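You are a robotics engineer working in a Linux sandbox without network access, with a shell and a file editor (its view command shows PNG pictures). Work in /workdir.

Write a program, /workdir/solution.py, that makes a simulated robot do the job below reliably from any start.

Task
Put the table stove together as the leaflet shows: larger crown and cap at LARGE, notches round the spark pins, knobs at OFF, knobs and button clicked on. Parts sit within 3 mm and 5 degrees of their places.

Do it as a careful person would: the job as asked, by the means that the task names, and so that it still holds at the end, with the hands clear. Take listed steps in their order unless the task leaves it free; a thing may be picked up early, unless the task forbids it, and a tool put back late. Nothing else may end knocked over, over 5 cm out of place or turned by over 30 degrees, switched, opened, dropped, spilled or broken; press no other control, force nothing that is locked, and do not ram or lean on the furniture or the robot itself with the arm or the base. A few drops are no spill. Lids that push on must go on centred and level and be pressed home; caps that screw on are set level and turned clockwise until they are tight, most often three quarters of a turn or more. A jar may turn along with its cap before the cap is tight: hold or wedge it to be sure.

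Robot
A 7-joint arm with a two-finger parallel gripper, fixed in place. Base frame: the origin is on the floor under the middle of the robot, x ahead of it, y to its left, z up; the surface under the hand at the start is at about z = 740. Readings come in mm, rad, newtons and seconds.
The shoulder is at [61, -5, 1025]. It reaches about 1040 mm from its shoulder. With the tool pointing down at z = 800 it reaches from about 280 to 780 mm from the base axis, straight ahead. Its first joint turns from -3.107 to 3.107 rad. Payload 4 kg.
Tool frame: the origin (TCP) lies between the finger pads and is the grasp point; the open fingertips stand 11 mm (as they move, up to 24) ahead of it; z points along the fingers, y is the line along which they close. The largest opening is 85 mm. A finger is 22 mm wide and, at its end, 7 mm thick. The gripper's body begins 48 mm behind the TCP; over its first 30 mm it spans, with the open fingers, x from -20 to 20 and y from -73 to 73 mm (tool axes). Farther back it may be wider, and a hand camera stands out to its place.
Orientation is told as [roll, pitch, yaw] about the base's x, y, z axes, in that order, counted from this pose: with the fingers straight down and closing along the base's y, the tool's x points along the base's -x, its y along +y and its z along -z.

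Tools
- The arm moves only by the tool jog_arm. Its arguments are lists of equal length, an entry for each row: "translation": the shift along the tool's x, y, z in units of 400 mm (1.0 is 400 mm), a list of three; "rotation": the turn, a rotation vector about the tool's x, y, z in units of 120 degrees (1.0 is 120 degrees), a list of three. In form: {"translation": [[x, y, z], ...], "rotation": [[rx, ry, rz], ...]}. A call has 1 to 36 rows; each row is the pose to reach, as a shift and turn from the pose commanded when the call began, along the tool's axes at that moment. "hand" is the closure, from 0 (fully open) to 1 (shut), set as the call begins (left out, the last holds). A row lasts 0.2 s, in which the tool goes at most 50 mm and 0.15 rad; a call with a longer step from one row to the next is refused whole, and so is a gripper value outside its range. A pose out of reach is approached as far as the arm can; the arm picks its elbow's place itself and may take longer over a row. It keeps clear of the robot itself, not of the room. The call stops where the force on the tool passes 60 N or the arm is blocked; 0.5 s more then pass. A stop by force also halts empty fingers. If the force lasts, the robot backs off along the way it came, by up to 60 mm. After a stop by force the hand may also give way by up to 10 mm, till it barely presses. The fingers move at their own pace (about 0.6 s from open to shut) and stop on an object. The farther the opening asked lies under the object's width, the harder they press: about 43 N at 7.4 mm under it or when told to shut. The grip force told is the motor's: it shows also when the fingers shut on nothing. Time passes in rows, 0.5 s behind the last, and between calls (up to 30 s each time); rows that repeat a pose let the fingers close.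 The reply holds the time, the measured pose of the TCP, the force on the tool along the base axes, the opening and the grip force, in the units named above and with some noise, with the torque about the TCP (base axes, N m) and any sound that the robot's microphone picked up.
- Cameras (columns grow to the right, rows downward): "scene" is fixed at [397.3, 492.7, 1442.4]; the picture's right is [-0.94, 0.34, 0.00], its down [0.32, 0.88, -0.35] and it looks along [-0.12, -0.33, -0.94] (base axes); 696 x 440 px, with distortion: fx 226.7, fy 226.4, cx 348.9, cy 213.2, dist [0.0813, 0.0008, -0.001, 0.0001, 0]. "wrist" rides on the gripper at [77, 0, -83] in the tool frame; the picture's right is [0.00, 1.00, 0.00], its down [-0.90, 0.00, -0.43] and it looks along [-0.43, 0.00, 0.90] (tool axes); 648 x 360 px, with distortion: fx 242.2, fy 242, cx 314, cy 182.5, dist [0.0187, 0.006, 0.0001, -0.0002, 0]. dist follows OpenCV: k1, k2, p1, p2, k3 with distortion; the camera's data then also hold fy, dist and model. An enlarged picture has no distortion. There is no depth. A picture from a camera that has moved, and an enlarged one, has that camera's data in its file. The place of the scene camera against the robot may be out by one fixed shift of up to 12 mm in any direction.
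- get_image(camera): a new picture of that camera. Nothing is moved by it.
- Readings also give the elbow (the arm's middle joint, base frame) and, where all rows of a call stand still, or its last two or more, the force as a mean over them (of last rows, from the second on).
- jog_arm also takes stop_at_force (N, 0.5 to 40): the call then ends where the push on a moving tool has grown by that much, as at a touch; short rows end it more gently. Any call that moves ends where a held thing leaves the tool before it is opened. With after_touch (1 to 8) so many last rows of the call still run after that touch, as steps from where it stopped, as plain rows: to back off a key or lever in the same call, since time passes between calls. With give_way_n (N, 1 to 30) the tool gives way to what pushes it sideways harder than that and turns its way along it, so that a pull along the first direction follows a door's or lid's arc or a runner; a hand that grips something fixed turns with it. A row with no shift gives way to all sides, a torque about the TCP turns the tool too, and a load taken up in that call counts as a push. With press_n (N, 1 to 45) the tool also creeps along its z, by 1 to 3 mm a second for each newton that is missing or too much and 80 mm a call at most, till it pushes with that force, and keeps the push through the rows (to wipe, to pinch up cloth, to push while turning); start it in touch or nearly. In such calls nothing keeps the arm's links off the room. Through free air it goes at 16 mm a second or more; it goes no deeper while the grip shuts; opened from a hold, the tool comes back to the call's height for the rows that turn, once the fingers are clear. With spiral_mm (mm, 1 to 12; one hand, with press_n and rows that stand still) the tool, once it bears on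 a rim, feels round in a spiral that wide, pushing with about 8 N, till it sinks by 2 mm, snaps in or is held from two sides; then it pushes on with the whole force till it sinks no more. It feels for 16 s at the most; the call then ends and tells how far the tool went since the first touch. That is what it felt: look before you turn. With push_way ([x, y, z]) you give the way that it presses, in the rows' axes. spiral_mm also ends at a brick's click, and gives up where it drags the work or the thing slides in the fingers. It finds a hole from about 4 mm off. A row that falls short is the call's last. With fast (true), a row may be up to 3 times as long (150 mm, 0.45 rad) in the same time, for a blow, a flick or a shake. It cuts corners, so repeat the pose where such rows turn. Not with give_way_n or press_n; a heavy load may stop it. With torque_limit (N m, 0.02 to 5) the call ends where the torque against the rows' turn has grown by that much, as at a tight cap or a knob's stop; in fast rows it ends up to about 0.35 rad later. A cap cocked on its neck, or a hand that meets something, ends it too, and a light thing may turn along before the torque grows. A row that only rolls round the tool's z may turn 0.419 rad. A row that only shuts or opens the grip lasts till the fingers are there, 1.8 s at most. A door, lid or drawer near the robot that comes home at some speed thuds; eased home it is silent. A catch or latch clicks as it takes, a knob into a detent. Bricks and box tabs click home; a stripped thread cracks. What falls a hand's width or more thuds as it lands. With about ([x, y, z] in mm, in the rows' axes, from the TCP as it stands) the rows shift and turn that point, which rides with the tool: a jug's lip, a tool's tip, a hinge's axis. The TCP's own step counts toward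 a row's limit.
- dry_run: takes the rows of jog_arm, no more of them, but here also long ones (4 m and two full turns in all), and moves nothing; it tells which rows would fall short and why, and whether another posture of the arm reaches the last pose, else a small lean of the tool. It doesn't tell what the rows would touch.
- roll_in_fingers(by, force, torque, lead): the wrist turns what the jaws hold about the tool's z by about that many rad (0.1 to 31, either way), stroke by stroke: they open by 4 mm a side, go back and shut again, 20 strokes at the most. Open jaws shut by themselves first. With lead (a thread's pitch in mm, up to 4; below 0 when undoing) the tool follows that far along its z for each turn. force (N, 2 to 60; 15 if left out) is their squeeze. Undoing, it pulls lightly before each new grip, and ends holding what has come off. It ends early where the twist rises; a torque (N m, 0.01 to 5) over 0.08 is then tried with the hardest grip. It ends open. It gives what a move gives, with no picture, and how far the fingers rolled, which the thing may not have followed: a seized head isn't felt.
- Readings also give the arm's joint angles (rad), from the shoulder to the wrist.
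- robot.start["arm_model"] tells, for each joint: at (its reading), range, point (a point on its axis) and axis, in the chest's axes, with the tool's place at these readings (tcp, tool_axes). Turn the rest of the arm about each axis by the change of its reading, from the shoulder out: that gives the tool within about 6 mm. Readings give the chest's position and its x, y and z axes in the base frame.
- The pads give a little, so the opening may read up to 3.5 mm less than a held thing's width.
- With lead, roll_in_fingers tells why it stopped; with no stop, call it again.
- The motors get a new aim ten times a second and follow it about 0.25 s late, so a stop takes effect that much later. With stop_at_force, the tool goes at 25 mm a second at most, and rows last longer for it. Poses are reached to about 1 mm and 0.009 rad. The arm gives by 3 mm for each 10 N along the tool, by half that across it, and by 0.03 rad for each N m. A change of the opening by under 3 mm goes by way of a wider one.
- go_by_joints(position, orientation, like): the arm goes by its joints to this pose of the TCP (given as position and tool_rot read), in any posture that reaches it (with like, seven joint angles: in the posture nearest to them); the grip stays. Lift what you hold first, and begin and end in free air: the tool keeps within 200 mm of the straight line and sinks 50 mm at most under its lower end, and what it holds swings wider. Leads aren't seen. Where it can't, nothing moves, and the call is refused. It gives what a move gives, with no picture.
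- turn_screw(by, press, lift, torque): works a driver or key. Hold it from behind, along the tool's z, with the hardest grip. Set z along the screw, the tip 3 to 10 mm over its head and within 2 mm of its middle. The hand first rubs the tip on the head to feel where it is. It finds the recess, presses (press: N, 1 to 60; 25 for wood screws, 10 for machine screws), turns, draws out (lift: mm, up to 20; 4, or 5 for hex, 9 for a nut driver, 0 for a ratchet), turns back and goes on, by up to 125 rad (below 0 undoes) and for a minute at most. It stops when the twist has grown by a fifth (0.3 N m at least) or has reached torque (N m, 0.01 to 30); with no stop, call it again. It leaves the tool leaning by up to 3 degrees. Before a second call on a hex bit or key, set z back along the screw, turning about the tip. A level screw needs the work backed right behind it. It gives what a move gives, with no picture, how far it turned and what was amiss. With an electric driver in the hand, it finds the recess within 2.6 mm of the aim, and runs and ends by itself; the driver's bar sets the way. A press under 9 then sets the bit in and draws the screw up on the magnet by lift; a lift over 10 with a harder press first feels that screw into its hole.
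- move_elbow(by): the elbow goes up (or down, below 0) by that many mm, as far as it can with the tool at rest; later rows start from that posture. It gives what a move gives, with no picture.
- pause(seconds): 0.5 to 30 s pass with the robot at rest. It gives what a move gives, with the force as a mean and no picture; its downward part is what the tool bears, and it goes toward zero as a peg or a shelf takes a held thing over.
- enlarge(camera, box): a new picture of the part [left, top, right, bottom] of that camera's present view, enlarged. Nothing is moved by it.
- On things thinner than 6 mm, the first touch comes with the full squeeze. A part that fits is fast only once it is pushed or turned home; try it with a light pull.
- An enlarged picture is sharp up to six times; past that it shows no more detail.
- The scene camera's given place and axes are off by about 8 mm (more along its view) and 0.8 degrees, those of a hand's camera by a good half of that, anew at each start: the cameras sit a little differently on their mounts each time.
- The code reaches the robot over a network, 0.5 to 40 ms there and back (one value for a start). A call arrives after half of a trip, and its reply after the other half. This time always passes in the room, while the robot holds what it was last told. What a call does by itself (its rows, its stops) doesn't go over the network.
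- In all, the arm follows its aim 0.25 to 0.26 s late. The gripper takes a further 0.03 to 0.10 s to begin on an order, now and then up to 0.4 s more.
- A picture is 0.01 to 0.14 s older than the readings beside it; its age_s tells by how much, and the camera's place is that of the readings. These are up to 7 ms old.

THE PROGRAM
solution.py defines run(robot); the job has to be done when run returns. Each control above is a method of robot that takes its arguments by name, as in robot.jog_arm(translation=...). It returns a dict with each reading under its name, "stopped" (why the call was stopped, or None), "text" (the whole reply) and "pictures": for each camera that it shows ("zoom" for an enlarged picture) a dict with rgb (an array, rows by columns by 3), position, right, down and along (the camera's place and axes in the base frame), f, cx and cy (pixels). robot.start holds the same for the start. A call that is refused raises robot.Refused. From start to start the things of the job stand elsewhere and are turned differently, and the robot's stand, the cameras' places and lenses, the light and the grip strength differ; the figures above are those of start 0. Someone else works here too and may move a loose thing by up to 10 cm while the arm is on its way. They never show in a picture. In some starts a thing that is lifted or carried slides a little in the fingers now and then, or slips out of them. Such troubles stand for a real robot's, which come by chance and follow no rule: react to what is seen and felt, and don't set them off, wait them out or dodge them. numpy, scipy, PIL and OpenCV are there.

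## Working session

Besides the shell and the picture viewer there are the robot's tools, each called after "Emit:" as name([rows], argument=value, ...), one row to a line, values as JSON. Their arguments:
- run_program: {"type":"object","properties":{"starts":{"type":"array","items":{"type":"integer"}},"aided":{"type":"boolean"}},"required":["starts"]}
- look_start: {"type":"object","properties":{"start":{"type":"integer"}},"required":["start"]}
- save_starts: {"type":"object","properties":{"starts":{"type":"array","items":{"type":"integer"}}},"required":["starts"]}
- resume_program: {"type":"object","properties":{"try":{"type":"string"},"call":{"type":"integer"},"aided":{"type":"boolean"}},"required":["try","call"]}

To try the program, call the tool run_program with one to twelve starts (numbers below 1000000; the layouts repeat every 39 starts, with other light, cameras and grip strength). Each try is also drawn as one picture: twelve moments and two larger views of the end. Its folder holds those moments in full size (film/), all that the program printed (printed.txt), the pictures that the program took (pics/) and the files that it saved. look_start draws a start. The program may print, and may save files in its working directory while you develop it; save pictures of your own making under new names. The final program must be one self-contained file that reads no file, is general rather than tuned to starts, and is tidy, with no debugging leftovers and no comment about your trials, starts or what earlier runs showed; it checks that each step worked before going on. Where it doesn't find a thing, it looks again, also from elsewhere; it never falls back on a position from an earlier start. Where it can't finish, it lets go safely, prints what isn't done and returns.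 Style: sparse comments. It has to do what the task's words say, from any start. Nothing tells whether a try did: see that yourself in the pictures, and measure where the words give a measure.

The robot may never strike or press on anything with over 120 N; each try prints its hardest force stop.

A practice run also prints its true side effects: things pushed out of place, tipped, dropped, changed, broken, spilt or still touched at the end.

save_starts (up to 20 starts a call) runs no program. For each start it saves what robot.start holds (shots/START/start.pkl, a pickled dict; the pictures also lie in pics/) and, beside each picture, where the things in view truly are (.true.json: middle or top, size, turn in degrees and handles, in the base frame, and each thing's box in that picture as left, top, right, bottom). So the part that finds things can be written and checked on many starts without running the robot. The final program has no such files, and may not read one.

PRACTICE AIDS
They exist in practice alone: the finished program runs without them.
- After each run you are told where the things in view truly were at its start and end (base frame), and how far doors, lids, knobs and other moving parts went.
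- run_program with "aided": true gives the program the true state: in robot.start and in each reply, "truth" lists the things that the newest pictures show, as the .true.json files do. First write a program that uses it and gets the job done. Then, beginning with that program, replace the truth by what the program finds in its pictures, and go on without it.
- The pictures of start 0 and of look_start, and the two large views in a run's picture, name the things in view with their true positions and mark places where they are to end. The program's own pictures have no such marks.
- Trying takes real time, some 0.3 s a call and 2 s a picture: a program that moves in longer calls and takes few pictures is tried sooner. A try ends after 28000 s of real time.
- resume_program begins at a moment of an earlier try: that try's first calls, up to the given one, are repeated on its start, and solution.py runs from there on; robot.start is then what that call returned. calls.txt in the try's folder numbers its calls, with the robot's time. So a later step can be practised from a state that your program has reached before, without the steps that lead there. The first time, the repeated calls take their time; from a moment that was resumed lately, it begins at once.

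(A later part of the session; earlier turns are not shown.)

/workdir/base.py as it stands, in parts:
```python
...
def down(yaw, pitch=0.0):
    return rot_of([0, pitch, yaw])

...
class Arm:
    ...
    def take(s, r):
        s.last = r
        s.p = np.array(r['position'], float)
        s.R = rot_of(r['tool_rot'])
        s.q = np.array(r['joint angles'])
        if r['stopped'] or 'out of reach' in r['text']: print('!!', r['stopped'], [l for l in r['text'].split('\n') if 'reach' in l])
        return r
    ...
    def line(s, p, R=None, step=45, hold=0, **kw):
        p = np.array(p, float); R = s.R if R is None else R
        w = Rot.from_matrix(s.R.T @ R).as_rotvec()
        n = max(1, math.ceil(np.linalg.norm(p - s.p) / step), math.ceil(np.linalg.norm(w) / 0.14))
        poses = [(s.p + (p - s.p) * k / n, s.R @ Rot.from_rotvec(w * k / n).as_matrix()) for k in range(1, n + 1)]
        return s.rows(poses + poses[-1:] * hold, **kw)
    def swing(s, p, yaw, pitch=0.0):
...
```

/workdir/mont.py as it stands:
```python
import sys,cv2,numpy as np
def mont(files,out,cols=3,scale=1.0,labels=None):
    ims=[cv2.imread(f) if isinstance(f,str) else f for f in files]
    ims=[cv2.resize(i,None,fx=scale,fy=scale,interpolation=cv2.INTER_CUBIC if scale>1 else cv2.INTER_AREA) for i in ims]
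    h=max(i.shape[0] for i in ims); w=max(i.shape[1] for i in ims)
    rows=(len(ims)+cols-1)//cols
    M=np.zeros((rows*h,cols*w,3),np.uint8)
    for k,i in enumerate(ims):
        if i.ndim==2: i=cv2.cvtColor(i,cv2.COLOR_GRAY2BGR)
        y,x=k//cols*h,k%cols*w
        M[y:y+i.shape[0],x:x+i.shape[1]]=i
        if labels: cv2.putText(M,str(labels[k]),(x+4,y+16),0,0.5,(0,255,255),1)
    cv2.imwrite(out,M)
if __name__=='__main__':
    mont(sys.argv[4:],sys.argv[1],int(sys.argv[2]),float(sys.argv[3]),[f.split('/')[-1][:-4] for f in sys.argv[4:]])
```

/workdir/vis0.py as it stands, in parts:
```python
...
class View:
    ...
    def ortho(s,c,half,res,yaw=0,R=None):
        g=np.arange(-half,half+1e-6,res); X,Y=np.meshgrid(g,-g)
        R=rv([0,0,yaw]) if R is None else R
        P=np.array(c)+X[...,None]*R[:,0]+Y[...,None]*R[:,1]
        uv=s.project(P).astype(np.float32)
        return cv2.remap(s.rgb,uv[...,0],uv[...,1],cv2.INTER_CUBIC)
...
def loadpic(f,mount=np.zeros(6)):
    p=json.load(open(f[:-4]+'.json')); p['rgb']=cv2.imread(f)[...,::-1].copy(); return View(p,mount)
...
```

View /workdir/v/m1.png

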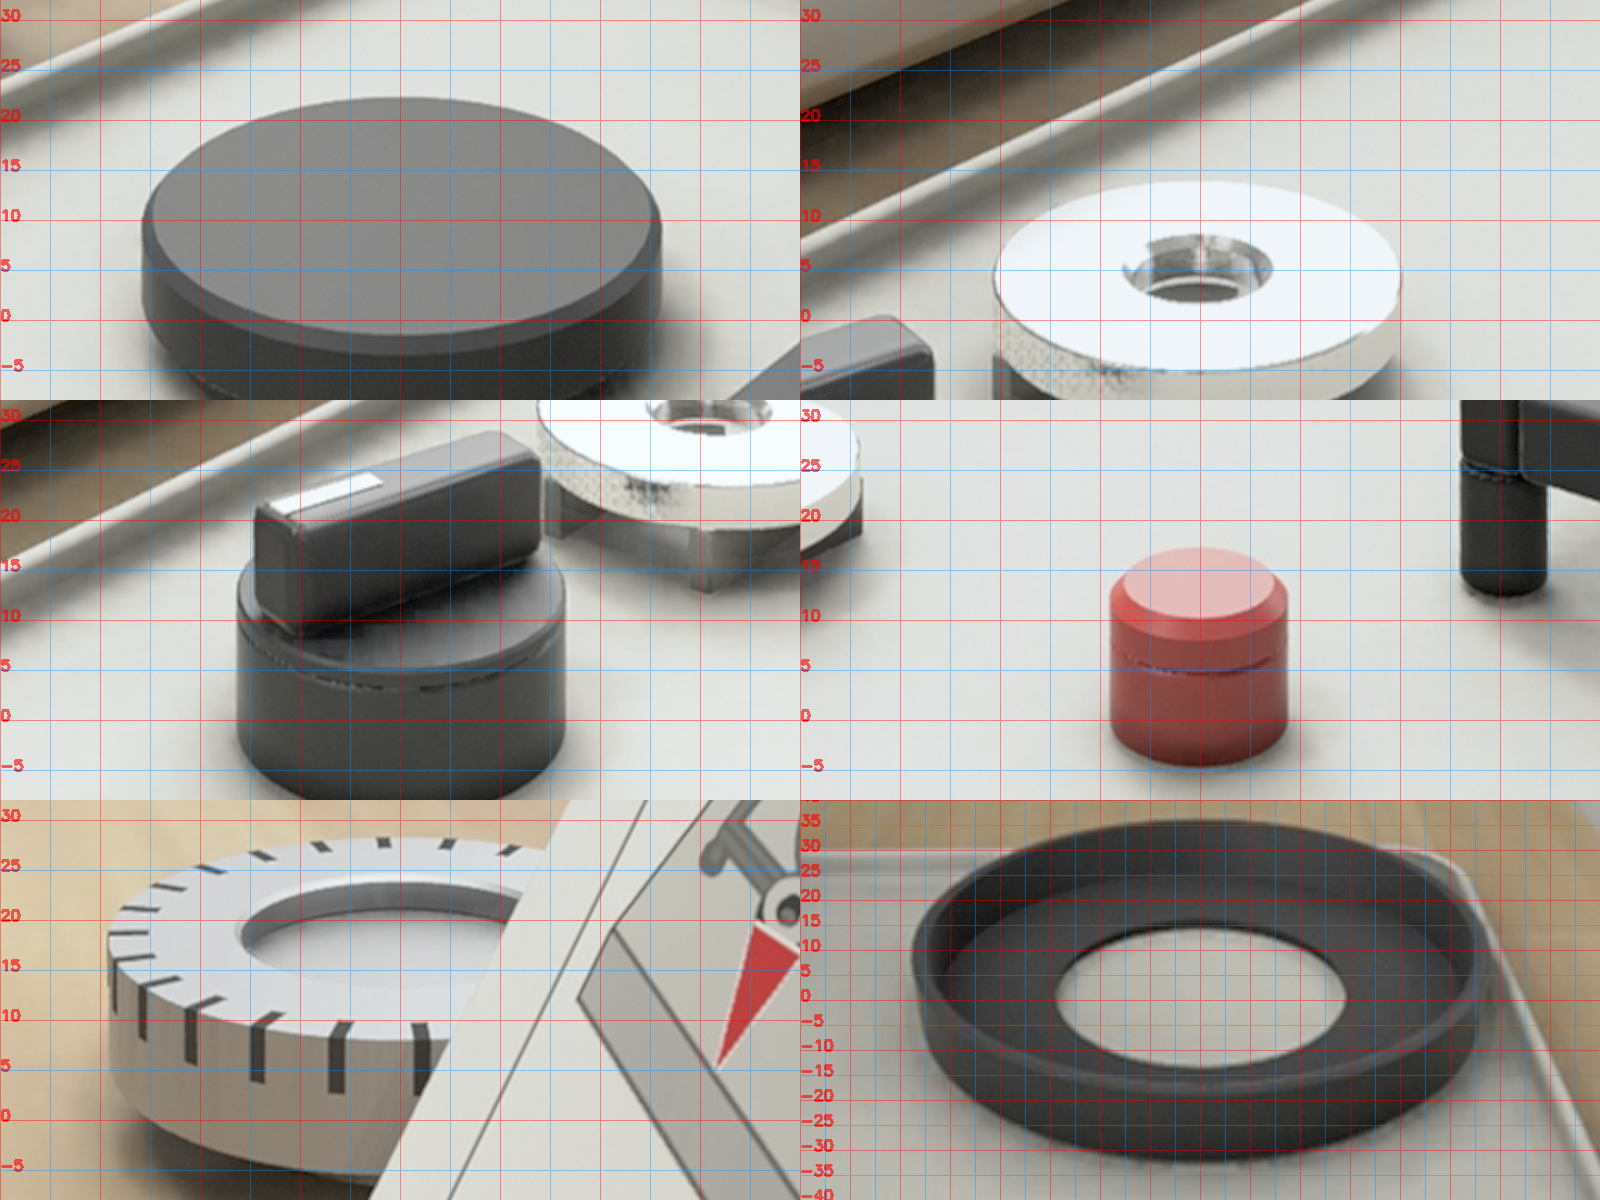

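View /workdir/v/m2.png

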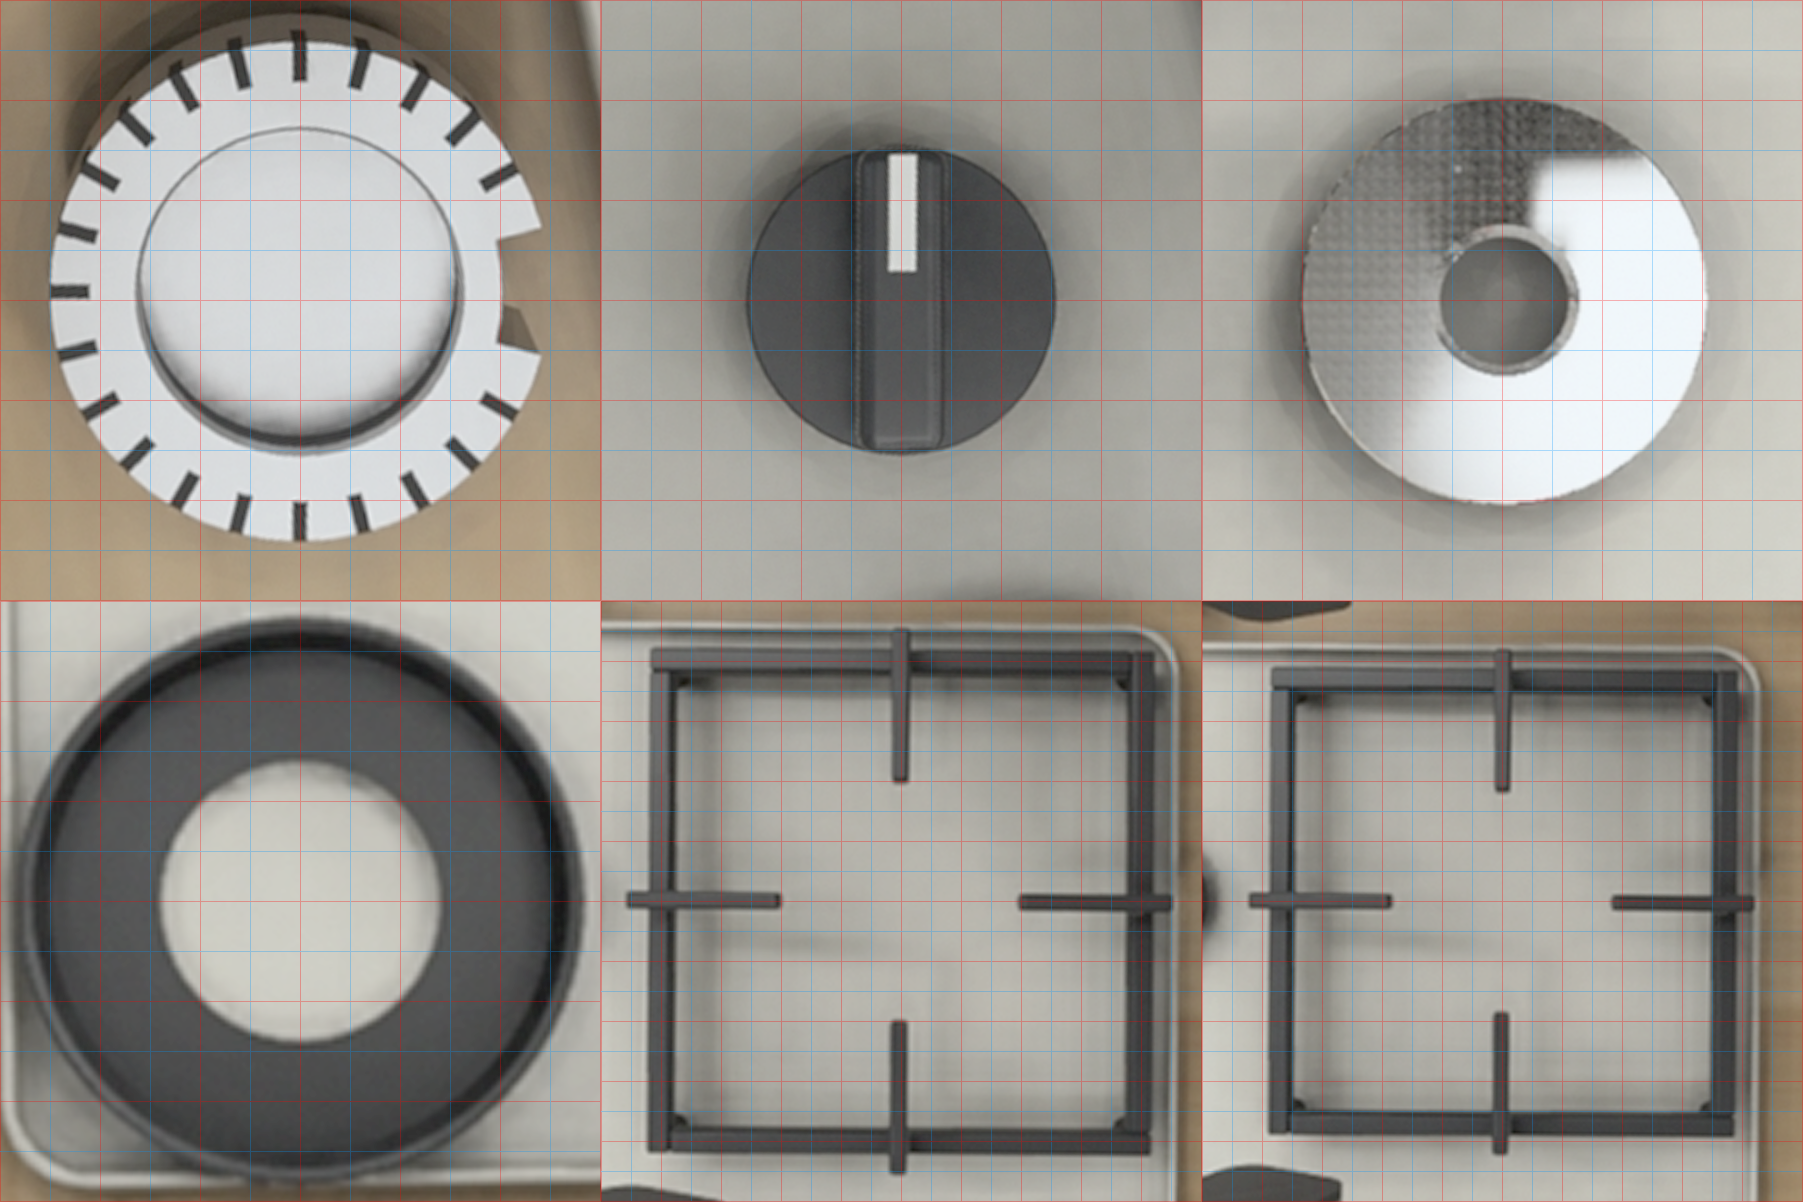

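```bash
cd /workdir; cat >> base.py <<'E'

def show(tag, r):
    print(tag, {k: v for k, v in r.items() if k not in ('text', 'pictures', 'truth', 'chest position', 'chest axes', 'elbow', 'joint angles', "joints allow a turn about the tool's z of")})

def servo(a, p, R, tol=0.4):
    for k in range(5):
        a.line(p, R, hold=1)
        if np.linalg.norm(a.p - p) < tol: break
    print('servo', k, (a.p - p).round(1))

def scene_zoom(a, P, zoom):
    pic = a.r.start['pictures'].get('scene') or SCENE
    d = np.array(P) - pic['position']; z = d @ pic['along']
    u, v = pic['cx'] + pic['f'] * (d @ pic['right']) / z, pic['cy'] + pic['f'] * (d @ pic['down']) / z
    w, h = 348 / zoom, 220 / zoom
    u = np.clip(u, w, 696 - w); v = np.clip(v, h, 440 - h)
    return a.r.enlarge(camera='scene', box=[int(u - w), int(v - h), int(u + w), int(v + h)])

def tip(w):
    return 11 + (math.sqrt(57.15 ** 2 - (37.6 - (85 - w) / 2) ** 2) - 43.04) * 13 / 14
E
cat base.py > solution.py; cat >> solution.py <<'E'

def run(robot):
    a = Arm(robot)
    a.swing([450,250,1100], math.pi+0.6)
    Rh = np.array([[0,0,1.],[0.6,-0.8,0],[0.8,0.6,0]]).T
    Rh[:,1]=np.cross(Rh[:,2],Rh[:,0])
    a.line([620,400,1150], Rh, hold=1); show('h',a.last)
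    for h in (0,0.5,1):
        show('hand',a.line(a.p,hand=h,hold=5)); scene_zoom(a,a.p-70*a.R[:,2],2.2); print(a.p.tolist(),a.R.tolist())
    a.line(a.p, a.R@Rot.from_rotvec([0,0,1.57]).as_matrix(),hand=0,hold=2); scene_zoom(a,a.p-70*a.R[:,2],2.2); print(a.p.tolist(),a.R.tolist())
    a.line([620,400,1150], Rh)
    a.line([450,250,1100], down(math.pi+0.6))
    a.swing([444,84,900], math.pi)
    for w in (85,70,60,50,40,30,20,10,2):
        a.line([465,84,835], down(math.pi), hand=1-w/85, hold=4)
        r=a.line([465,84,795], stop_at_force=2, step=2)
        print(w, r['opening'], a.p, round(a.p[2]-794.3,1), round(tip(r['opening']),1), r['contact_force'])
    show('last',r); print(r['text'])
    a.line([465,84,900])
E
```

```text
(no output)
```

Emit:
run_program(starts=[0])

```text
start 0: the program ran to its end; ended at 69 s after 35 calls; force stops 0; side effects: none; picture: runs/009_start0/film.png
truly, at the start (base frame, mm): table stove middle [445.0, 84.0, 780.0], turned -89.0 degrees; drip pan middle [361.0, 550.0, 751.0], turned -90.0 degrees; large notched crown middle [698.0, 349.0, 750.0], turned -27.0 degrees; large flame cap middle [493.0, 377.0, 750.0], turned -90.0 degrees; square pan support middle [541.0, 527.0, 767.0], turned -90.0 degrees; knob bezel middle [405.0, 370.0, 753.0], turned -90.0 degrees; drip pan middle [352.0, -405.0, 751.0], turned 39.0 degrees; small notched crown middle [673.0, -226.0, 750.0], turned 169.0 degrees; small flame cap middle [539.0, -224.0, 750.0], turned -122.0 degrees; square pan support middle [540.0, -364.0, 767.0], turned -89.0 degrees; knob bezel middle [403.0, -208.0, 753.0], turned -89.0 degrees; pointer knob middle [410.0, 433.0, 756.0], turned -148.0 degrees; pointer knob middle [344.0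, -210.0, 756.0], turned 75.0 degrees; spark button middle [414.0, -276.0, 751.0], turned 110.0 degrees; small burner tray middle [464.0, -313.0, 745.0], turned -89.0 degrees; stove leaflet middle [774.0, 68.0, 873.0], turned -85.0 degrees
truly, at the end (base frame, mm): table stove middle [445.0, 84.0, 780.0], turned -89.0 degrees; drip pan middle [361.0, 550.0, 751.0], turned -90.0 degrees; large notched crown middle [698.0, 349.0, 750.0], turned -27.0 degrees; large flame cap middle [493.0, 377.0, 750.0], turned -90.0 degrees; square pan support middle [541.0, 527.0, 767.0], turned -90.0 degrees; knob bezel middle [405.0, 370.0, 753.0], turned -90.0 degrees; drip pan middle [352.0, -405.0, 751.0], turned 39.0 degrees; small notched crown middle [673.0, -226.0, 750.0], turned 169.0 degrees; small flame cap middle [539.0, -224.0, 750.0], turned -122.0 degrees; square pan support middle [540.0, -364.0, 767.0], turned -89.0 degrees; knob bezel middle [403.0, -208.0, 753.0], turned -89.0 degrees; pointer knob middle [410.0, 433.0, 756.0], turned -148.0 degrees; pointer knob middle [344.0, -210.0, 756.0], turned 75.0 degrees; spark button middle [414.0, -276.0, 751.0], turned 110.0 degrees; stove leaflet middle [774.0, 68.0, 873.0], turned -85.0 degrees; large burner tray middle [465.0, 475.0, 745.0], turned -90.0 degrees
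ed by as much as was asked; the commanded pose now lies on the row's line, as far along as the tool got []
60 60.1 [463.5  84.4 814. ] 19.7 18.7 [-0.2, 0.3, -0.1]
!! stopped in row 12: the force on the tool changed by as much as was asked; the commanded pose now lies on the row's line, as far along as the tool got []
50 50.2 [464.8  83.6 816. ] 21.7 20.7 [0.0, 0.3, 0.2]
!! stopped in row 11: the force on the tool changed by as much as was asked; the commanded pose now lies on the row's line, as far along as the tool got []
40 39.9 [464.8  83.9 817.6] 23.3 22.2 [0.4, 0.5, 0.6]
!! stopped in row 10: the force on the tool changed by as much as was asked; the commanded pose now lies on the row's line, as far along as the tool got []
30 29.8 [465.5  85.  818.6] 24.3 23.3 [0.4, 0.3, 0.5]
!! stopped in row 10: the force on the tool changed by as much as was asked; the commanded pose now lies on the row's line, as far along as the tool got []
20 19.9 [464.4  83.5 819.1] 24.8 23.9 [0.6, -1.0, 0.5]
!! stopped in row 10: the force on the tool changed by as much as was asked; the commanded pose now lies on the row's line, as far along as the tool got []
10 10.0 [464.2  85.6 819.4] 25.1 24.1 [0.2, -0.2, 0.5]
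!! stopped in row 10: the force on the tool changed by as much as was asked; the commanded pose now lies on the row's line, as far along as the tool got []
2 2.1 [465.7  83.3 819.2] 24.9 24.0 [0.8, 0.0, 0.5]
last {'stopped': "stopped in row 10: the force on the tool changed by as much as was asked; the commanded pose now lies on the row's line, as far along as the tool got", 'time_s': 68.3, 'position': [465.7, 83.3, 819.2], 'tool_rot': [0.0, -0.006, 3.135], 'contact_force': [0.8, 0.0, 0.5], 'ft_torque': [0.01, 0.0, 0.02], 'opening': 2.1, 'grip_force': 0.0, 'stopped in row 10': "the force on the tool changed by as much as was asked; the commanded pose now lies on the row's line, as far along as the tool got"}
time_s: 68.3
position: [465.7, 83.3, 819.2]
tool_rot: [0.0, -0.006, 3.135]
contact_force: [0.8, 0.0, 0.5]
ft_torque: [0.01, 0.0, 0.02]
opening: 2.1
grip_force: 0.0
joint angles: [0.202, 0.567, 0.007, 1.929, -0.007, 0.651, -0.199]
elbow: [283.5, 41.6, 1379.4]
joints allow a turn about the tool's z of: [3.84, -4.363]
chest position: [0.0, -0.1, 1024.7]
chest axes: [[1.0, 0.0, 0.0], [0.0, 1.0, 0.0], [0.0, 0.0, 1.0]]
stopped in row 10: the force on the tool changed by as much as was asked; the commanded pose now lies on the row's line, as far along as the tool got
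```

```bash
cd /workdir; cat runs/009_start0/printed.txt | cut -c1-330; ls runs/009_start0/pics
```

```text
h {'stopped': None, 'time_s': 11.2, 'position': [618.2, 400.1, 1150.3], 'tool_rot': [-2.362, 1.567, 1.428], 'contact_force': [0.7, 0.3, 0.3], 'ft_torque': [-0.02, 0.01, 0.0], 'opening': 85.5, 'grip_force': 0.1}
hand {'stopped': None, 'time_s': 12.9, 'position': [618.4, 400.0, 1150.2], 'tool_rot': [-2.397, 1.568, 1.393], 'contact_force': [-0.7, 0.4, -0.8], 'mean force': [-0.03, 0.03, -0.17], 'ft_torque': [0.02, 0.04, 0.05], 'opening': 85.5, 'grip_force': 0.0}
[618.4, 400.0, 1150.2] [[-0.000494560705873684, 0.6039182216061687, 0.7970461323046182], [-0.002752241426701163, -0.7970440330508314, 0.6039149232675033], [0.9999960902807757, -0.0018949907935819077, 0.002056315407442208]]
hand {'stopped': None, 'time_s': 15.1, 'position': [618.3, 400.1, 1150.2], 'tool_rot': [-2.388, 1.567, 1.391], 'contact_force': [0.5, 0.6, 0.4], 'mean force': [0.02, -0.19, 0.08], 'ft_torque': [0.01, -0.02, 0.01], 'opening': 42.4, 'grip_force': 0.0}
[618.3, 400.1, 1150.2] [[-0.0006788924040434241, 0.5951147618931184, 0.8036404415421123], [-0.0037351215510788016, -0.8036365299286587, 0.5951087099272057], [0.9999927939600879, -0.0025976799497727243, 0.0027684087082924524]]
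hand {'stopped': None, 'time_s': 17.0, 'position': [618.7, 400.2, 1150.3], 'tool_rot': [-2.606, 1.567, 1.182], 'contact_force': [-0.2, 0.6, -0.2], 'mean force': [-0.03, -0.03, 0.1], 'ft_torque': [-0.01, 0.0, 0.01], 'opening': 0.0, 'grip_force': 33.2}
[618.7, 400.2, 1150.3] [[-0.0014390885601571202, 0.6023238470460734, 0.7982505322915446], [-0.0035129833494662033, -0.7982494782664531, 0.6023167185088938], [0.9999927939600878, -0.0019374537294452598, 0.0032647053379838975]]
[620.4, 400.6, 1150.9] [[0.5965565217341597, 0.0025711710219091244, 0.8025669476473702], [-0.8025710662467471, 0.0019111688747849298, 0.5965534603512841], [0.0, -0.9999948682433863, 0.00320366772494457]]
!! stopped in row 17: the force on the tool changed by as much as was asked; the commanded pose now lies on the row's line, as far along as the tool got []
85 84.9 [463.9  84.4 805.8] 11.5 11.0 [-0.4, 0.0, 0.6]
!! stopped in row 15: the force on the tool changed by as much as was asked; the commanded pose now lies on the row's line, as far along as the tool got []
70 69.8 [466.2  84.9 811.3] 17.0 16.2 [0.8, 0.1, 1.6]
!! stopped in row 13: the force on the tool changed by as much as was asked; the commanded pose now lies on the row's line, as far along as the tool got []
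60 60.1 [463.5  84.4 814. ] 19.7 18.7 [-0.2, 0.3, -0.1]
!! stopped in row 12: the force on the tool changed by as much as was asked; the commanded pose now lies on the row's line, as far along as the tool got []
50 50.2 [464.8  83.6 816. ] 21.7 20.7 [0.0, 0.3, 0.2]
!! stopped in row 11: the force on the tool changed by as much as was asked; the commanded pose now lies on the row's line, as far along as the tool got []
40 39.9 [464.8  83.9 817.6] 23.3 22.2 [0.4, 0.5, 0.6]
!! stopped in row 10: the force on the tool changed by as much as was asked; the commanded pose now lies on the row's line, as far along as the tool got []
30 29.8 [465.5  85.  818.6] 24.3 23.3 [0.4, 0.3, 0.5]
!! stopped in row 10: the force on the tool changed by as much as was asked; the commanded pose now lies on the row's line, as far along as the tool got []
20 19.9 [464.4  83.5 819.1] 24.8 23.9 [0.6, -1.0, 0.5]
!! stopped in row 10: the force on the tool changed by as much as was asked; the commanded pose now lies on the row's line, as far along as the tool got []
10 10.0 [464.2  85.6 819.4] 25.1 24.1 [0.2, -0.2, 0.5]
!! stopped in row 10: the force on the tool changed by as much as was asked; the commanded pose now lies on the row's line, as far along as the tool got []
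2 2.1 [465.7  83.3 819.2] 24.9 24.0 [0.8, 0.0, 0.5]
last {'stopped': "stopped in row 10: the force on the tool changed by as much as was asked; the commanded pose now lies on the row's line, as far along as the tool got", 'time_s': 68.3, 'position': [465.7, 83.3, 819.2], 'tool_rot': [0.0, -0.006, 3.135], 'contact_force': [0.8, 0.0, 0.5], 'ft_torque': [0.01, 0.0, 0.02], 'opening':
time_s: 68.3
position: [465.7, 83.3, 819.2]
tool_rot: [0.0, -0.006, 3.135]
contact_force: [0.8, 0.0, 0.5]
ft_torque: [0.01, 0.0, 0.02]
opening: 2.1
grip_force: 0.0
joint angles: [0.202, 0.567, 0.007, 1.929, -0.007, 0.651, -0.199]
elbow: [283.5, 41.6, 1379.4]
joints allow a turn about the tool's z of: [3.84, -4.363]
chest position: [0.0, -0.1, 1024.7]
chest axes: [[1.0, 0.0, 0.0], [0.0, 1.0, 0.0], [0.0, 0.0, 1.0]]
stopped in row 10: the force on the tool changed by as much as was asked; the commanded pose now lies on the row's line, as far along as the tool got
000_scene.json
000_scene.png
000_wrist.json
000_wrist.png
009_zoom.json
009_zoom.png
011_zoom.json
011_zoom.png
013_zoom.json
013_zoom.png
016_zoom.json
016_zoom.png
```

```bash
cd /workdir; cat > geo3.py <<'E'
from vis0 import *
from mont import mont
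import re
L=[l for l in open('runs/009_start0/printed.txt') if l.startswith('[6')]
ims=[]
for n,l in zip((9,11,13,16),L):
    p,R=eval(l.replace('] [[','],[[')); p=np.array(p); R=np.array(R)
    v=loadpic(f'runs/009_start0/pics/{n:03d}_zoom.png')
    A=np.stack([R[:,1] if n<16 else R[:,0],-R[:,2],R[:,0]],1)
    im=v.ortho(p-80*R[:,2],130,0.4,R=A)[...,::-1].copy(); im=(255*(im/255.)**0.5).astype(np.uint8); g=im.copy()
    for x in range(-120,121,20):
        k=int((x+130)/.4); cv2.line(g,(k,0),(k,2000),(0,0,255) if x==0 else (255,150,0),1); cv2.line(g,(0,k),(2000,k),(0,0,255) if x==80 else (255,150,0),1)
    ims.append(cv2.addWeighted(im,.6,g,.4,0))
mont(ims,'v/m1.png',2)
E
python3 geo3.py
```

```text
(no output)
```

View /workdir/v/m1.png

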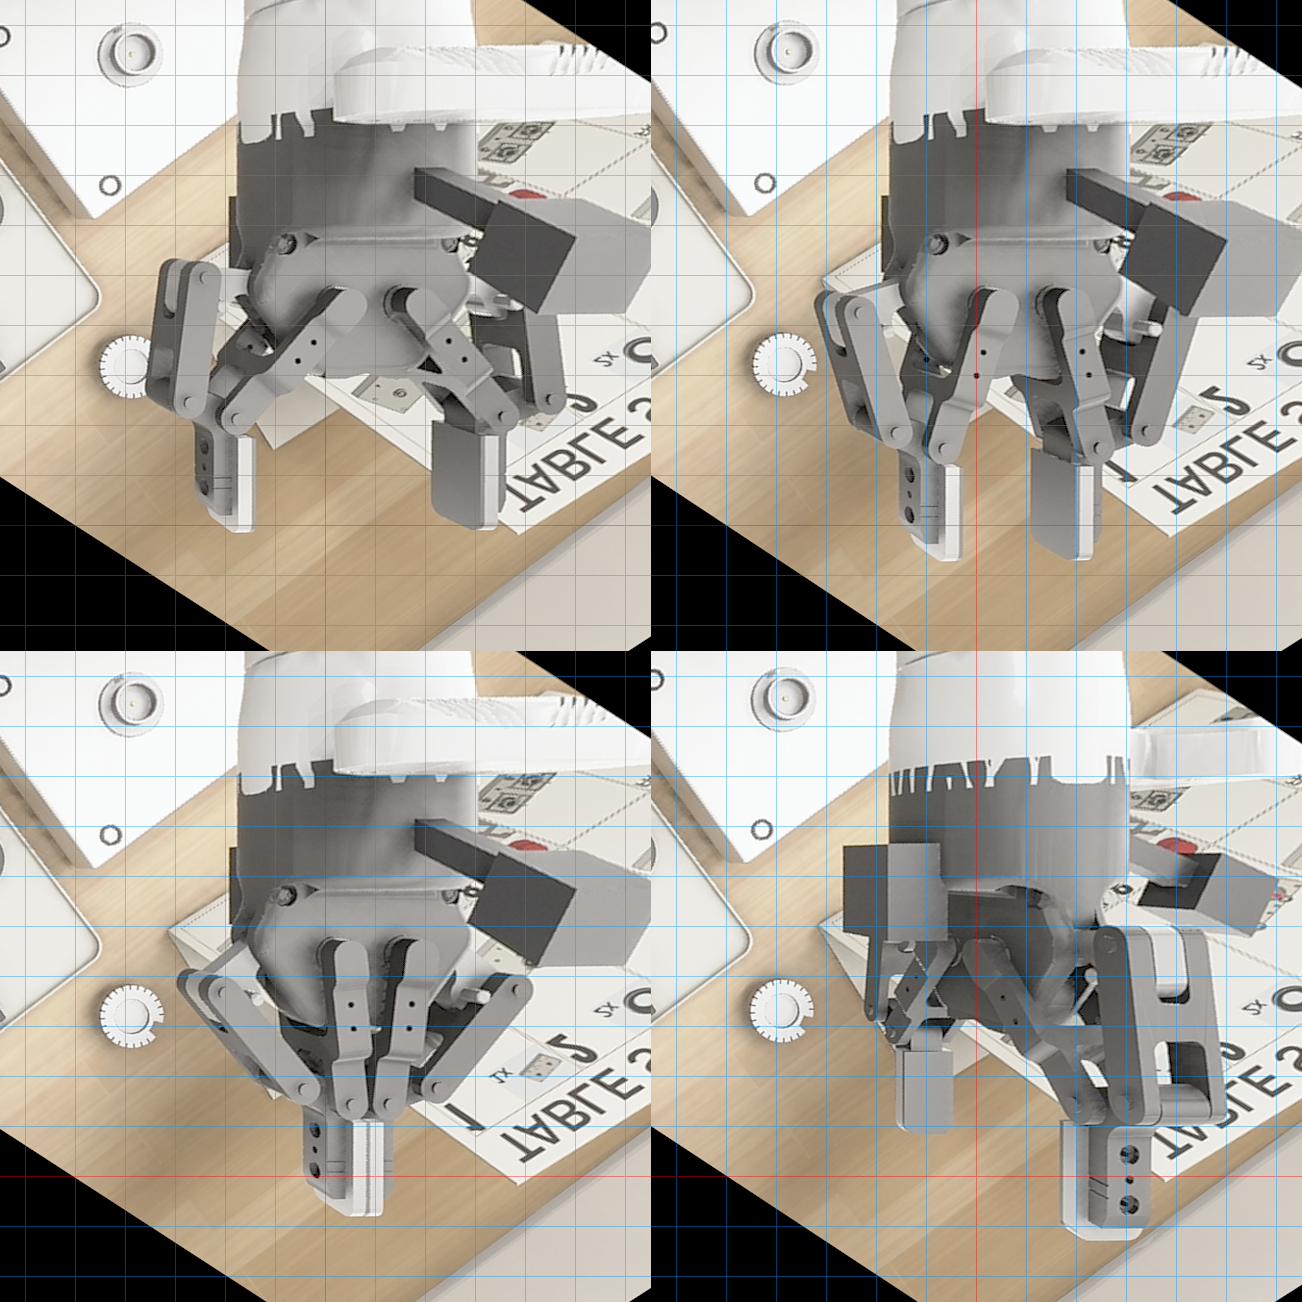

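```bash
cd /workdir; sed -i 's/ - 43.04) \* 13 \/ 14/ - 43.04)/' base.py; cat >> base.py <<'E'

O=np.array([444.45,83.81,794.6]); YS=-1.55676
def S(x,y,z): return O+Rot.from_rotvec([0,0,YS]).apply([x,y,z])
def truth(a,name,near):
    r=a.r.get_image(camera='wrist')
    T=[t for t in r.get('truth',[]) if name in t['name']]
    if T:
        t=min(T,key=lambda t:np.linalg.norm(np.array(t['centre'])-near)); print('  TRUTH',t['name'],t['centre'],t['yaw'],t['tilt'],t['foot_top_z'])
def grab(a,xy,ztip,w,yaw,extra=14):
    p=np.array([xy[0],xy[1],ztip+tip(w)])
    a.line([a.p[0],a.p[1],max(a.p[2],920)])
    a.swing([xy[0],xy[1],920],yaw)
    a.line(p+[0,0,30],down(yaw),hand=1-min(85,w+extra)/85,hold=1)
    servo(a,p+[0,0,30],down(yaw))
    a.line(p,down(yaw),stop_at_force=5,step=5)
    servo(a,p,down(yaw))
    show('closed',a.line(a.p,hand=1,hold=4))
    g=a.p.copy(); 
    show('lifted',a.line(a.p+[0,0,60],step=15,hold=4))
    return g
def put(a,p,yaw,w,force=6,extra=10):
    a.line([a.p[0],a.p[1],930])
    a.swing([p[0],p[1],930],yaw)
    servo(a,p+[0,0,20],down(yaw))
    r=a.line(a.p-[0,0,24],stop_at_force=force,step=2); show('put',r); print('  rel',(a.p-p).round(1))
def free(a,w,extra=10):
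    a.line(a.p,hand=1-min(85,w+extra)/85,hold=3)
    a.line(a.p+[0,0,60])
E
cat base.py > solution.py; cat >> solution.py <<'E'

def run(robot):
    a = Arm(robot)
    Z=[214,180,414,330]
    # pan
    c=np.array([351,-405.5,743.7]); yaw=math.pi
    g=grab(a,c[:2]+[0,54.3],747,4,yaw,16); truth(a,'drip',c); robot.enlarge(camera='wrist',box=[150,130,510,330]); scene_zoom(a,a.p,6)
    put(a,S(110,20,0)+g-c,yaw,4); truth(a,'drip',S(110,20,0)); free(a,4,12); truth(a,'drip',S(110,20,0)); print(S(110,20,0))
    # crown
    c=np.array([672.7,-225.7,740]); yaw=math.radians(169)
    g=grab(a,c[:2],750,49,yaw); truth(a,'small notched',c); robot.enlarge(camera='wrist',box=Z); scene_zoom(a,a.p,6)
    put(a,S(110,20,8)+g-c,YS-math.pi/2,49); truth(a,'small notched',c); free(a,49); truth(a,'small notched',c); robot.enlarge(camera='wrist',box=[214,120,414,270])
    # cap
    c=np.array([538.3,-223.7,743.7]); yaw=math.pi
    g=grab(a,c[:2],747.5,52,yaw); truth(a,'small flame',c); robot.enlarge(camera='wrist',box=Z)
    put(a,S(110,20,24)+g-c,yaw,52); truth(a,'small flame',c); free(a,52); truth(a,'small flame',c); robot.enlarge(camera='wrist',box=[214,120,414,270])
    # support
    c=np.array([539.7,-364,743.7]); ys=math.radians(-89.3); yaw=ys-math.pi/2
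    g=grab(a,c[:2]-61*np.array([math.cos(ys),math.sin(ys)]),781,47,yaw); truth(a,'support',c); scene_zoom(a,a.p,5)
    a.take(robot.pause(seconds=10)); show('hang',a.last); truth(a,'support',c)
    put(a,S(110-61,20,g[2]-c[2]),YS-math.pi/2,47); truth(a,'support',S(110,20,0)); free(a,47,8); truth(a,'support',S(110,20,0))
    # bezel
    c=np.array([402.2,-208.1,750.7]); yaw=math.pi*.5
    g=grab(a,c[:2],751,40,yaw); truth(a,'bezel',c); robot.enlarge(camera='wrist',box=Z)
    put(a,S(110,-107,0)+g-c,math.pi,40); truth(a,'bezel',S(110,-107,0)); free(a,40); truth(a,'bezel',S(110,-107,0)); robot.enlarge(camera='wrist',box=[214,120,414,270]); print(S(110,-107,0))
    # knob
    c=np.array([343.2,-209.7,743.7]); yaw=math.radians(75-90)
    a.swing([400,-200,930],-1.0)
    g=grab(a,c[:2],747,33,math.radians(165)); truth(a,'knob',c); robot.enlarge(camera='wrist',box=Z)
E
```

```text
(no output)
```

Emit:
run_program(starts=[0], aided=true)

```text
start 0: the program ran to its end; ended at 210 s after 185 calls; force stops 0; side effects: th knob1 is still touched; picture: runs/010_start0/film.png
truly, at the start (base frame, mm): table stove middle [445.0, 84.0, 780.0], turned -89.0 degrees; drip pan middle [361.0, 550.0, 751.0], turned -90.0 degrees; large notched crown middle [698.0, 349.0, 750.0], turned -27.0 degrees; large flame cap middle [493.0, 377.0, 750.0], turned -90.0 degrees; square pan support middle [541.0, 527.0, 767.0], turned -90.0 degrees; knob bezel middle [405.0, 370.0, 753.0], turned -90.0 degrees; drip pan middle [352.0, -405.0, 751.0], turned 39.0 degrees; small notched crown middle [673.0, -226.0, 750.0], turned 169.0 degrees; small flame cap middle [539.0, -224.0, 750.0], turned -122.0 degrees; square pan support middle [540.0, -364.0, 767.0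], turned -89.0 degrees; knob bezel middle [403.0, -208.0, 753.0], turned -89.0 degrees; pointer knob middle [410.0, 433.0, 756.0], turned -148.0 degrees; pointer knob middle [344.0, -210.0, 756.0], turned 75.0 degrees; spark button middle [414.0, -276.0, 751.0], turned 110.0 degrees; small burner tray middle [464.0, -313.0, 745.0], turned -89.0 degrees; stove leaflet middle [774.0, 68.0, 873.0], turned -85.0 degrees
truly, at the end (base frame, mm): table stove middle [445.0, 84.0, 780.0], turned -89.0 degrees; drip pan middle [361.0, 550.0, 751.0], turned -90.0 degrees; large notched crown middle [698.0, 349.0, 750.0], turned -27.0 degrees; large flame cap middle [493.0, 377.0, 750.0], turned -90.0 degrees; square pan support middle [541.0, 527.0, 767.0], turned -90.0 degrees; knob bezel middle [405.0, 370.0, 753.0], turned -90.0 degrees; drip pan middle [467.0, -25.0, 802.0], turned 39.0 degrees; small notched crown middle [734.0, -229.0, 750.0], turned 168.0 degrees; small flame cap middle [464.0, -25.0, 818.0], turned -121.0 degrees; square pan support middle [466.0, -26.0, 818.0], turned -89.0 degrees; knob bezel middle [339.0, -28.0, 797.0], turned 1.0 degrees; pointer knob middle [410.0, 433.0, 756.0], turned -148.0 degrees; pointer knob middle [342.0, -210.0, 816.0], turned 75.0 degrees; spark button middle [414.0, -276.0, 751.0], turned 110.0 degrees; small burner tray middle [464.0, -313.0, 745.0], turned -89.0 degrees
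, 0.01, -0.07], 'opening': 48.0, 'grip_force': 42.6, 'stopped in row 12': "the force on the tool changed by as much as was asked; the commanded pose now lies on the row's line, as far along as the tool got"}
  rel [-0.5  0.  -0.1]
  TRUTH square pan support [466.0, -26.0, 819.0] -89.0 0 [795.0, 842.0]
  TRUTH square pan support [466.0, -26.0, 818.0] -89.0 0 [795.0, 842.0]
servo 4 [0.1 0.5 0.3]
servo 4 [-0.2  0.  -0.7]
closed {'stopped': None, 'time_s': 165.5, 'position': [402.0, -208.1, 773.4], 'tool_rot': [0.007, 0.007, 1.571], 'contact_force': [0.1, -0.2, -0.1], 'mean force': [-0.15, 0.04, -0.23], 'ft_torque': [-0.01, 0.0, 0.03], 'opening': 40.9, 'grip_force': 42.9}
lifted {'stopped': None, 'time_s': 167.6, 'position': [400.9, -208.0, 831.9], 'tool_rot': [0.007, 0.007, 1.571], 'contact_force': [0.3, -0.1, -0.2], 'mean force': [0.08, -0.08, -0.03], 'ft_torque': [-0.03, -0.01, 0.01], 'opening': 40.9, 'grip_force': 42.5}
  TRUTH knob bezel [401.0, -208.0, 812.0] -89.0 0 [810.0, 815.0]
servo 4 [ 0.1 -0.2 -0.5]
!! stopped in row 12: the force on the tool changed by as much as was asked; the commanded pose now lies on the row's line, as far along as the tool got []
put {'stopped': "stopped in row 12: the force on the tool changed by as much as was asked; the commanded pose now lies on the row's line, as far along as the tool got", 'time_s': 180.3, 'position': [339.9, -28.0, 817.6], 'tool_rot': [0.004, 0.002, 3.14], 'contact_force': [-0.1, 0.5, 0.4], 'ft_torque': [-0.01, 0.0, 0.0], 'opening': 40.9, 'grip_force': 42.7, 'stopped in row 12': "the force on the tool changed by as much as was asked; the commanded pose now lies on the row's line, as far along as the tool got"}
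  rel [ 1.1 -0.3  0.3]
  TRUTH knob bezel [340.0, -28.0, 798.0] 1.0 0 [795.0, 800.0]
  TRUTH knob bezel [339.0, -28.0, 797.0] 1.0 0 [795.0, 800.0]
[339.00448556 -27.68100181 794.6       ]
servo 4 [-0.2 -0.1  1. ]
servo 4 [ 0.8 -0.2  0.2]
closed {'stopped': None, 'time_s': 207.4, 'position': [343.7, -209.8, 771.3], 'tool_rot': [0.0, 0.003, 2.878], 'contact_force': [0.0, -0.2, 2.2], 'mean force': [-0.26, 0.12, 2.02], 'ft_torque': [0.0, 0.0, -0.01], 'opening': 32.6, 'grip_force': 42.4}
lifted {'stopped': None, 'time_s': 209.5, 'position': [342.5, -210.0, 831.0], 'tool_rot': [0.0, -0.002, 2.878], 'contact_force': [0.0, 0.7, 0.6], 'mean force': [0.02, 0.12, 0.25], 'ft_torque': [-0.01, -0.02, 0.02], 'opening': 32.6, 'grip_force': 42.7}
  TRUTH pointer knob [342.0, -210.0, 816.0] 75.0 0 [804.0, 829.0]
```

```bash
cd /workdir; cat runs/010_start0/printed.txt | sed "s/the force on the tool changed by as much as was asked; the commanded pose now lies on the row's line, as far along as the tool got/F/g" | cut -c1-330; python3 -c "
from mont import mont
import cv2,glob
F=sorted(glob.glob('runs/010_start0/pics/*zoom.png'))
L=[f[-13:-4] for f in F]
mont(F,'v/m1.png',3,0.9,L)
"
```

```text
servo 4 [-0.3  0.7 -1.3]
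servo 4 [ 0.1 -0.1 -0.7]
closed {'stopped': None, 'time_s': 21.1, 'position': [351.4, -351.6, 772.5], 'tool_rot': [0.01, 0.004, -3.136], 'contact_force': [1.0, 1.6, 4.0], 'mean force': [0.05, 0.89, 2.48], 'ft_torque': [-0.34, 0.01, 0.01], 'opening': 6.1, 'grip_force': 41.7}
lifted {'stopped': None, 'time_s': 23.2, 'position': [350.3, -353.0, 831.1], 'tool_rot': [-0.003, 0.004, -3.138], 'contact_force': [0.5, -0.2, -0.7], 'mean force': [-0.28, -0.03, -0.47], 'ft_torque': [0.05, 0.01, -0.02], 'opening': 4.2, 'grip_force': 40.0}
  TRUTH drip pan [351.0, -405.0, 801.0] 39.0 11 [779.0, 823.0]
servo 4 [1.2 0.7 0. ]
!! stopped in row 12: F []
put {'stopped': "stopped in row 12: F", 'time_s': 35.6, 'position': [467.1, 28.6, 823.4], 'tool_rot': [0.019, 0.0, 3.133], 'contact_force': [-0.6, 0.4, 3.3], 'ft_torque': [-0.33, -0.01, -0.04], 'opening': 5.9, 'grip_force': 41.4, 'stopped in row 12': "F"}
  rel [0.7 0.6 0. ]
  TRUTH drip pan [467.0, -25.0, 803.0] 38.0 1 [795.0, 811.0]
  TRUTH drip pan [467.0, -25.0, 802.0] 39.0 0 [795.0, 809.0]
[465.9919751  -25.89844684 794.6       ]
servo 4 [ 0.5  0.2 -0. ]
servo 4 [-0.7  0.9  0.6]
closed {'stopped': None, 'time_s': 55.5, 'position': [671.8, -225.6, 771.9], 'tool_rot': [-0.004, 0.005, 2.95], 'contact_force': [0.4, 0.6, -0.1], 'mean force': [-0.01, 0.11, 0.21], 'ft_torque': [-0.01, 0.0, 0.01], 'opening': 0.3, 'grip_force': 34.3}
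lifted {'stopped': None, 'time_s': 57.6, 'position': [671.0, -227.2, 829.8], 'tool_rot': [-0.004, 0.005, 2.95], 'contact_force': [0.3, 0.2, 0.0], 'mean force': [0.15, 0.01, 0.12], 'ft_torque': [-0.04, 0.04, -0.02], 'opening': 0.3, 'grip_force': 34.8}
  TRUTH small notched crown [734.0, -229.0, 750.0] 168.0 0 [740.0, 760.0]
servo 4 [-0.6 -0.3 -1.2]
!! stopped in row 12: F []
put {'stopped': "stopped in row 12: F", 'time_s': 68.5, 'position': [464.1, -26.6, 834.8], 'tool_rot': [-0.005, 0.002, -3.128], 'contact_force': [0.0, -0.3, 0.1], 'ft_torque': [0.05, -0.02, -0.01], 'opening': 0.3, 'grip_force': 34.9, 'stopped in row 12': "F"}
  rel [-1.  -0.8  0.3]
  TRUTH small notched crown [734.0, -229.0, 750.0] 168.0 0 [740.0, 760.0]
  TRUTH small notched crown [734.0, -229.0, 750.0] 168.0 0 [740.0, 760.0]
servo 4 [-0.2  0.  -0.1]
servo 4 [-0.6  0.1 -0.2]
closed {'stopped': None, 'time_s': 87.7, 'position': [537.6, -223.8, 768.4], 'tool_rot': [0.0, -0.002, 3.14], 'contact_force': [0.1, -1.0, 0.3], 'mean force': [-0.15, 0.29, -0.09], 'ft_torque': [0.0, -0.03, -0.01], 'opening': 51.5, 'grip_force': 42.5}
lifted {'stopped': None, 'time_s': 89.8, 'position': [537.6, -222.7, 829.4], 'tool_rot': [0.0, -0.002, 3.14], 'contact_force': [0.8, 0.2, -1.0], 'mean force': [-0.05, -0.08, -0.79], 'ft_torque': [0.0, 0.01, 0.02], 'opening': 51.5, 'grip_force': 42.7}
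  TRUTH small flame cap [539.0, -223.0, 811.0] -122.0 0 [804.0, 817.0]
servo 4 [-0.2  0.1 -0.9]
!! stopped in row 12: F []
put {'stopped': "stopped in row 12: F", 'time_s': 100.5, 'position': [464.3, -24.1, 840.8], 'tool_rot': [0.0, -0.002, 3.14], 'contact_force': [0.4, 0.4, 0.0], 'ft_torque': [-0.02, 0.05, 0.01], 'opening': 51.5, 'grip_force': 42.2, 'stopped in row 12': "F"}
  rel [-1.   1.9 -2.5]
  TRUTH small flame cap [465.0, -24.0, 822.0] -122.0 1 [816.0, 828.0]
  TRUTH small flame cap [464.0, -25.0, 818.0] -121.0 12 [806.0, 830.0]
servo 4 [-0.3  0.3  0. ]
servo 4 [-0.2  0.7 -0.7]
closed {'stopped': None, 'time_s': 119.8, 'position': [539.2, -302.4, 802.8], 'tool_rot': [0.0, -0.005, -3.129], 'contact_force': [1.0, -0.4, 0.6], 'mean force': [-0.05, 0.12, 0.35], 'ft_torque': [0.25, -0.03, 0.0], 'opening': 48.0, 'grip_force': 42.5}
lifted {'stopped': None, 'time_s': 122.1, 'position': [540.0, -302.6, 862.3], 'tool_rot': [-0.003, -0.003, -3.13], 'contact_force': [0.3, 0.0, -5.7], 'mean force': [0.19, 0.15, -4.79], 'ft_torque': [0.33, -0.05, -0.03], 'opening': 48.0, 'grip_force': 42.3}
  TRUTH square pan support [541.0, -364.0, 827.0] -89.0 0 [803.0, 851.0]
hang {'stopped': None, 'time_s': 132.6, 'position': [540.3, -302.4, 863.0], 'tool_rot': [0.0, -0.002, -3.128], 'contact_force': [1.0, 0.7, -5.1], 'mean force': [0.03, 0.02, -4.88], 'ft_torque': [0.3, 0.01, -0.03], 'opening': 48.0, 'grip_force': 42.2}
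  TRUTH square pan support [541.0, -363.0, 827.0] -89.0 0 [804.0, 851.0]
servo 4 [-0.2 -0.2  0.3]
!! stopped in row 12: F []
put {'stopped': "stopped in row 12: F", 'time_s': 144.7, 'position': [464.6, 35.1, 853.6], 'tool_rot': [0.001, 0.005, -3.127], 'contact_force': [-0.4, 0.4, -2.1], 'ft_torque': [-0.08, 0.01, -0.07], 'opening': 48.0, 'grip_force': 42.6, 'stopped in row 12': "F"}
  rel [-0.5  0.  -0.1]
  TRUTH square pan support [466.0, -26.0, 819.0] -89.0 0 [795.0, 842.0]
  TRUTH square pan support [466.0, -26.0, 818.0] -89.0 0 [795.0, 842.0]
servo 4 [0.1 0.5 0.3]
servo 4 [-0.2  0.  -0.7]
closed {'stopped': None, 'time_s': 165.5, 'position': [402.0, -208.1, 773.4], 'tool_rot': [0.007, 0.007, 1.571], 'contact_force': [0.1, -0.2, -0.1], 'mean force': [-0.15, 0.04, -0.23], 'ft_torque': [-0.01, 0.0, 0.03], 'opening': 40.9, 'grip_force': 42.9}
lifted {'stopped': None, 'time_s': 167.6, 'position': [400.9, -208.0, 831.9], 'tool_rot': [0.007, 0.007, 1.571], 'contact_force': [0.3, -0.1, -0.2], 'mean force': [0.08, -0.08, -0.03], 'ft_torque': [-0.03, -0.01, 0.01], 'opening': 40.9, 'grip_force': 42.5}
  TRUTH knob bezel [401.0, -208.0, 812.0] -89.0 0 [810.0, 815.0]
servo 4 [ 0.1 -0.2 -0.5]
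!! stopped in row 12: F []
put {'stopped': "stopped in row 12: F", 'time_s': 180.3, 'position': [339.9, -28.0, 817.6], 'tool_rot': [0.004, 0.002, 3.14], 'contact_force': [-0.1, 0.5, 0.4], 'ft_torque': [-0.01, 0.0, 0.0], 'opening': 40.9, 'grip_force': 42.7, 'stopped in row 12': "F"}
  rel [ 1.1 -0.3  0.3]
  TRUTH knob bezel [340.0, -28.0, 798.0] 1.0 0 [795.0, 800.0]
  TRUTH knob bezel [339.0, -28.0, 797.0] 1.0 0 [795.0, 800.0]
[339.00448556 -27.68100181 794.6       ]
servo 4 [-0.2 -0.1  1. ]
servo 4 [ 0.8 -0.2  0.2]
closed {'stopped': None, 'time_s': 207.4, 'position': [343.7, -209.8, 771.3], 'tool_rot': [0.0, 0.003, 2.878], 'contact_force': [0.0, -0.2, 2.2], 'mean force': [-0.26, 0.12, 2.02], 'ft_torque': [0.0, 0.0, -0.01], 'opening': 32.6, 'grip_force': 42.4}
lifted {'stopped': None, 'time_s': 209.5, 'position': [342.5, -210.0, 831.0], 'tool_rot': [0.0, -0.002, 2.878], 'contact_force': [0.0, 0.7, 0.6], 'mean force': [0.02, 0.12, 0.25], 'ft_torque': [-0.01, -0.02, 0.02], 'opening': 32.6, 'grip_force': 42.7}
  TRUTH pointer knob [342.0, -210.0, 816.0] 75.0 0 [804.0, 829.0]
```

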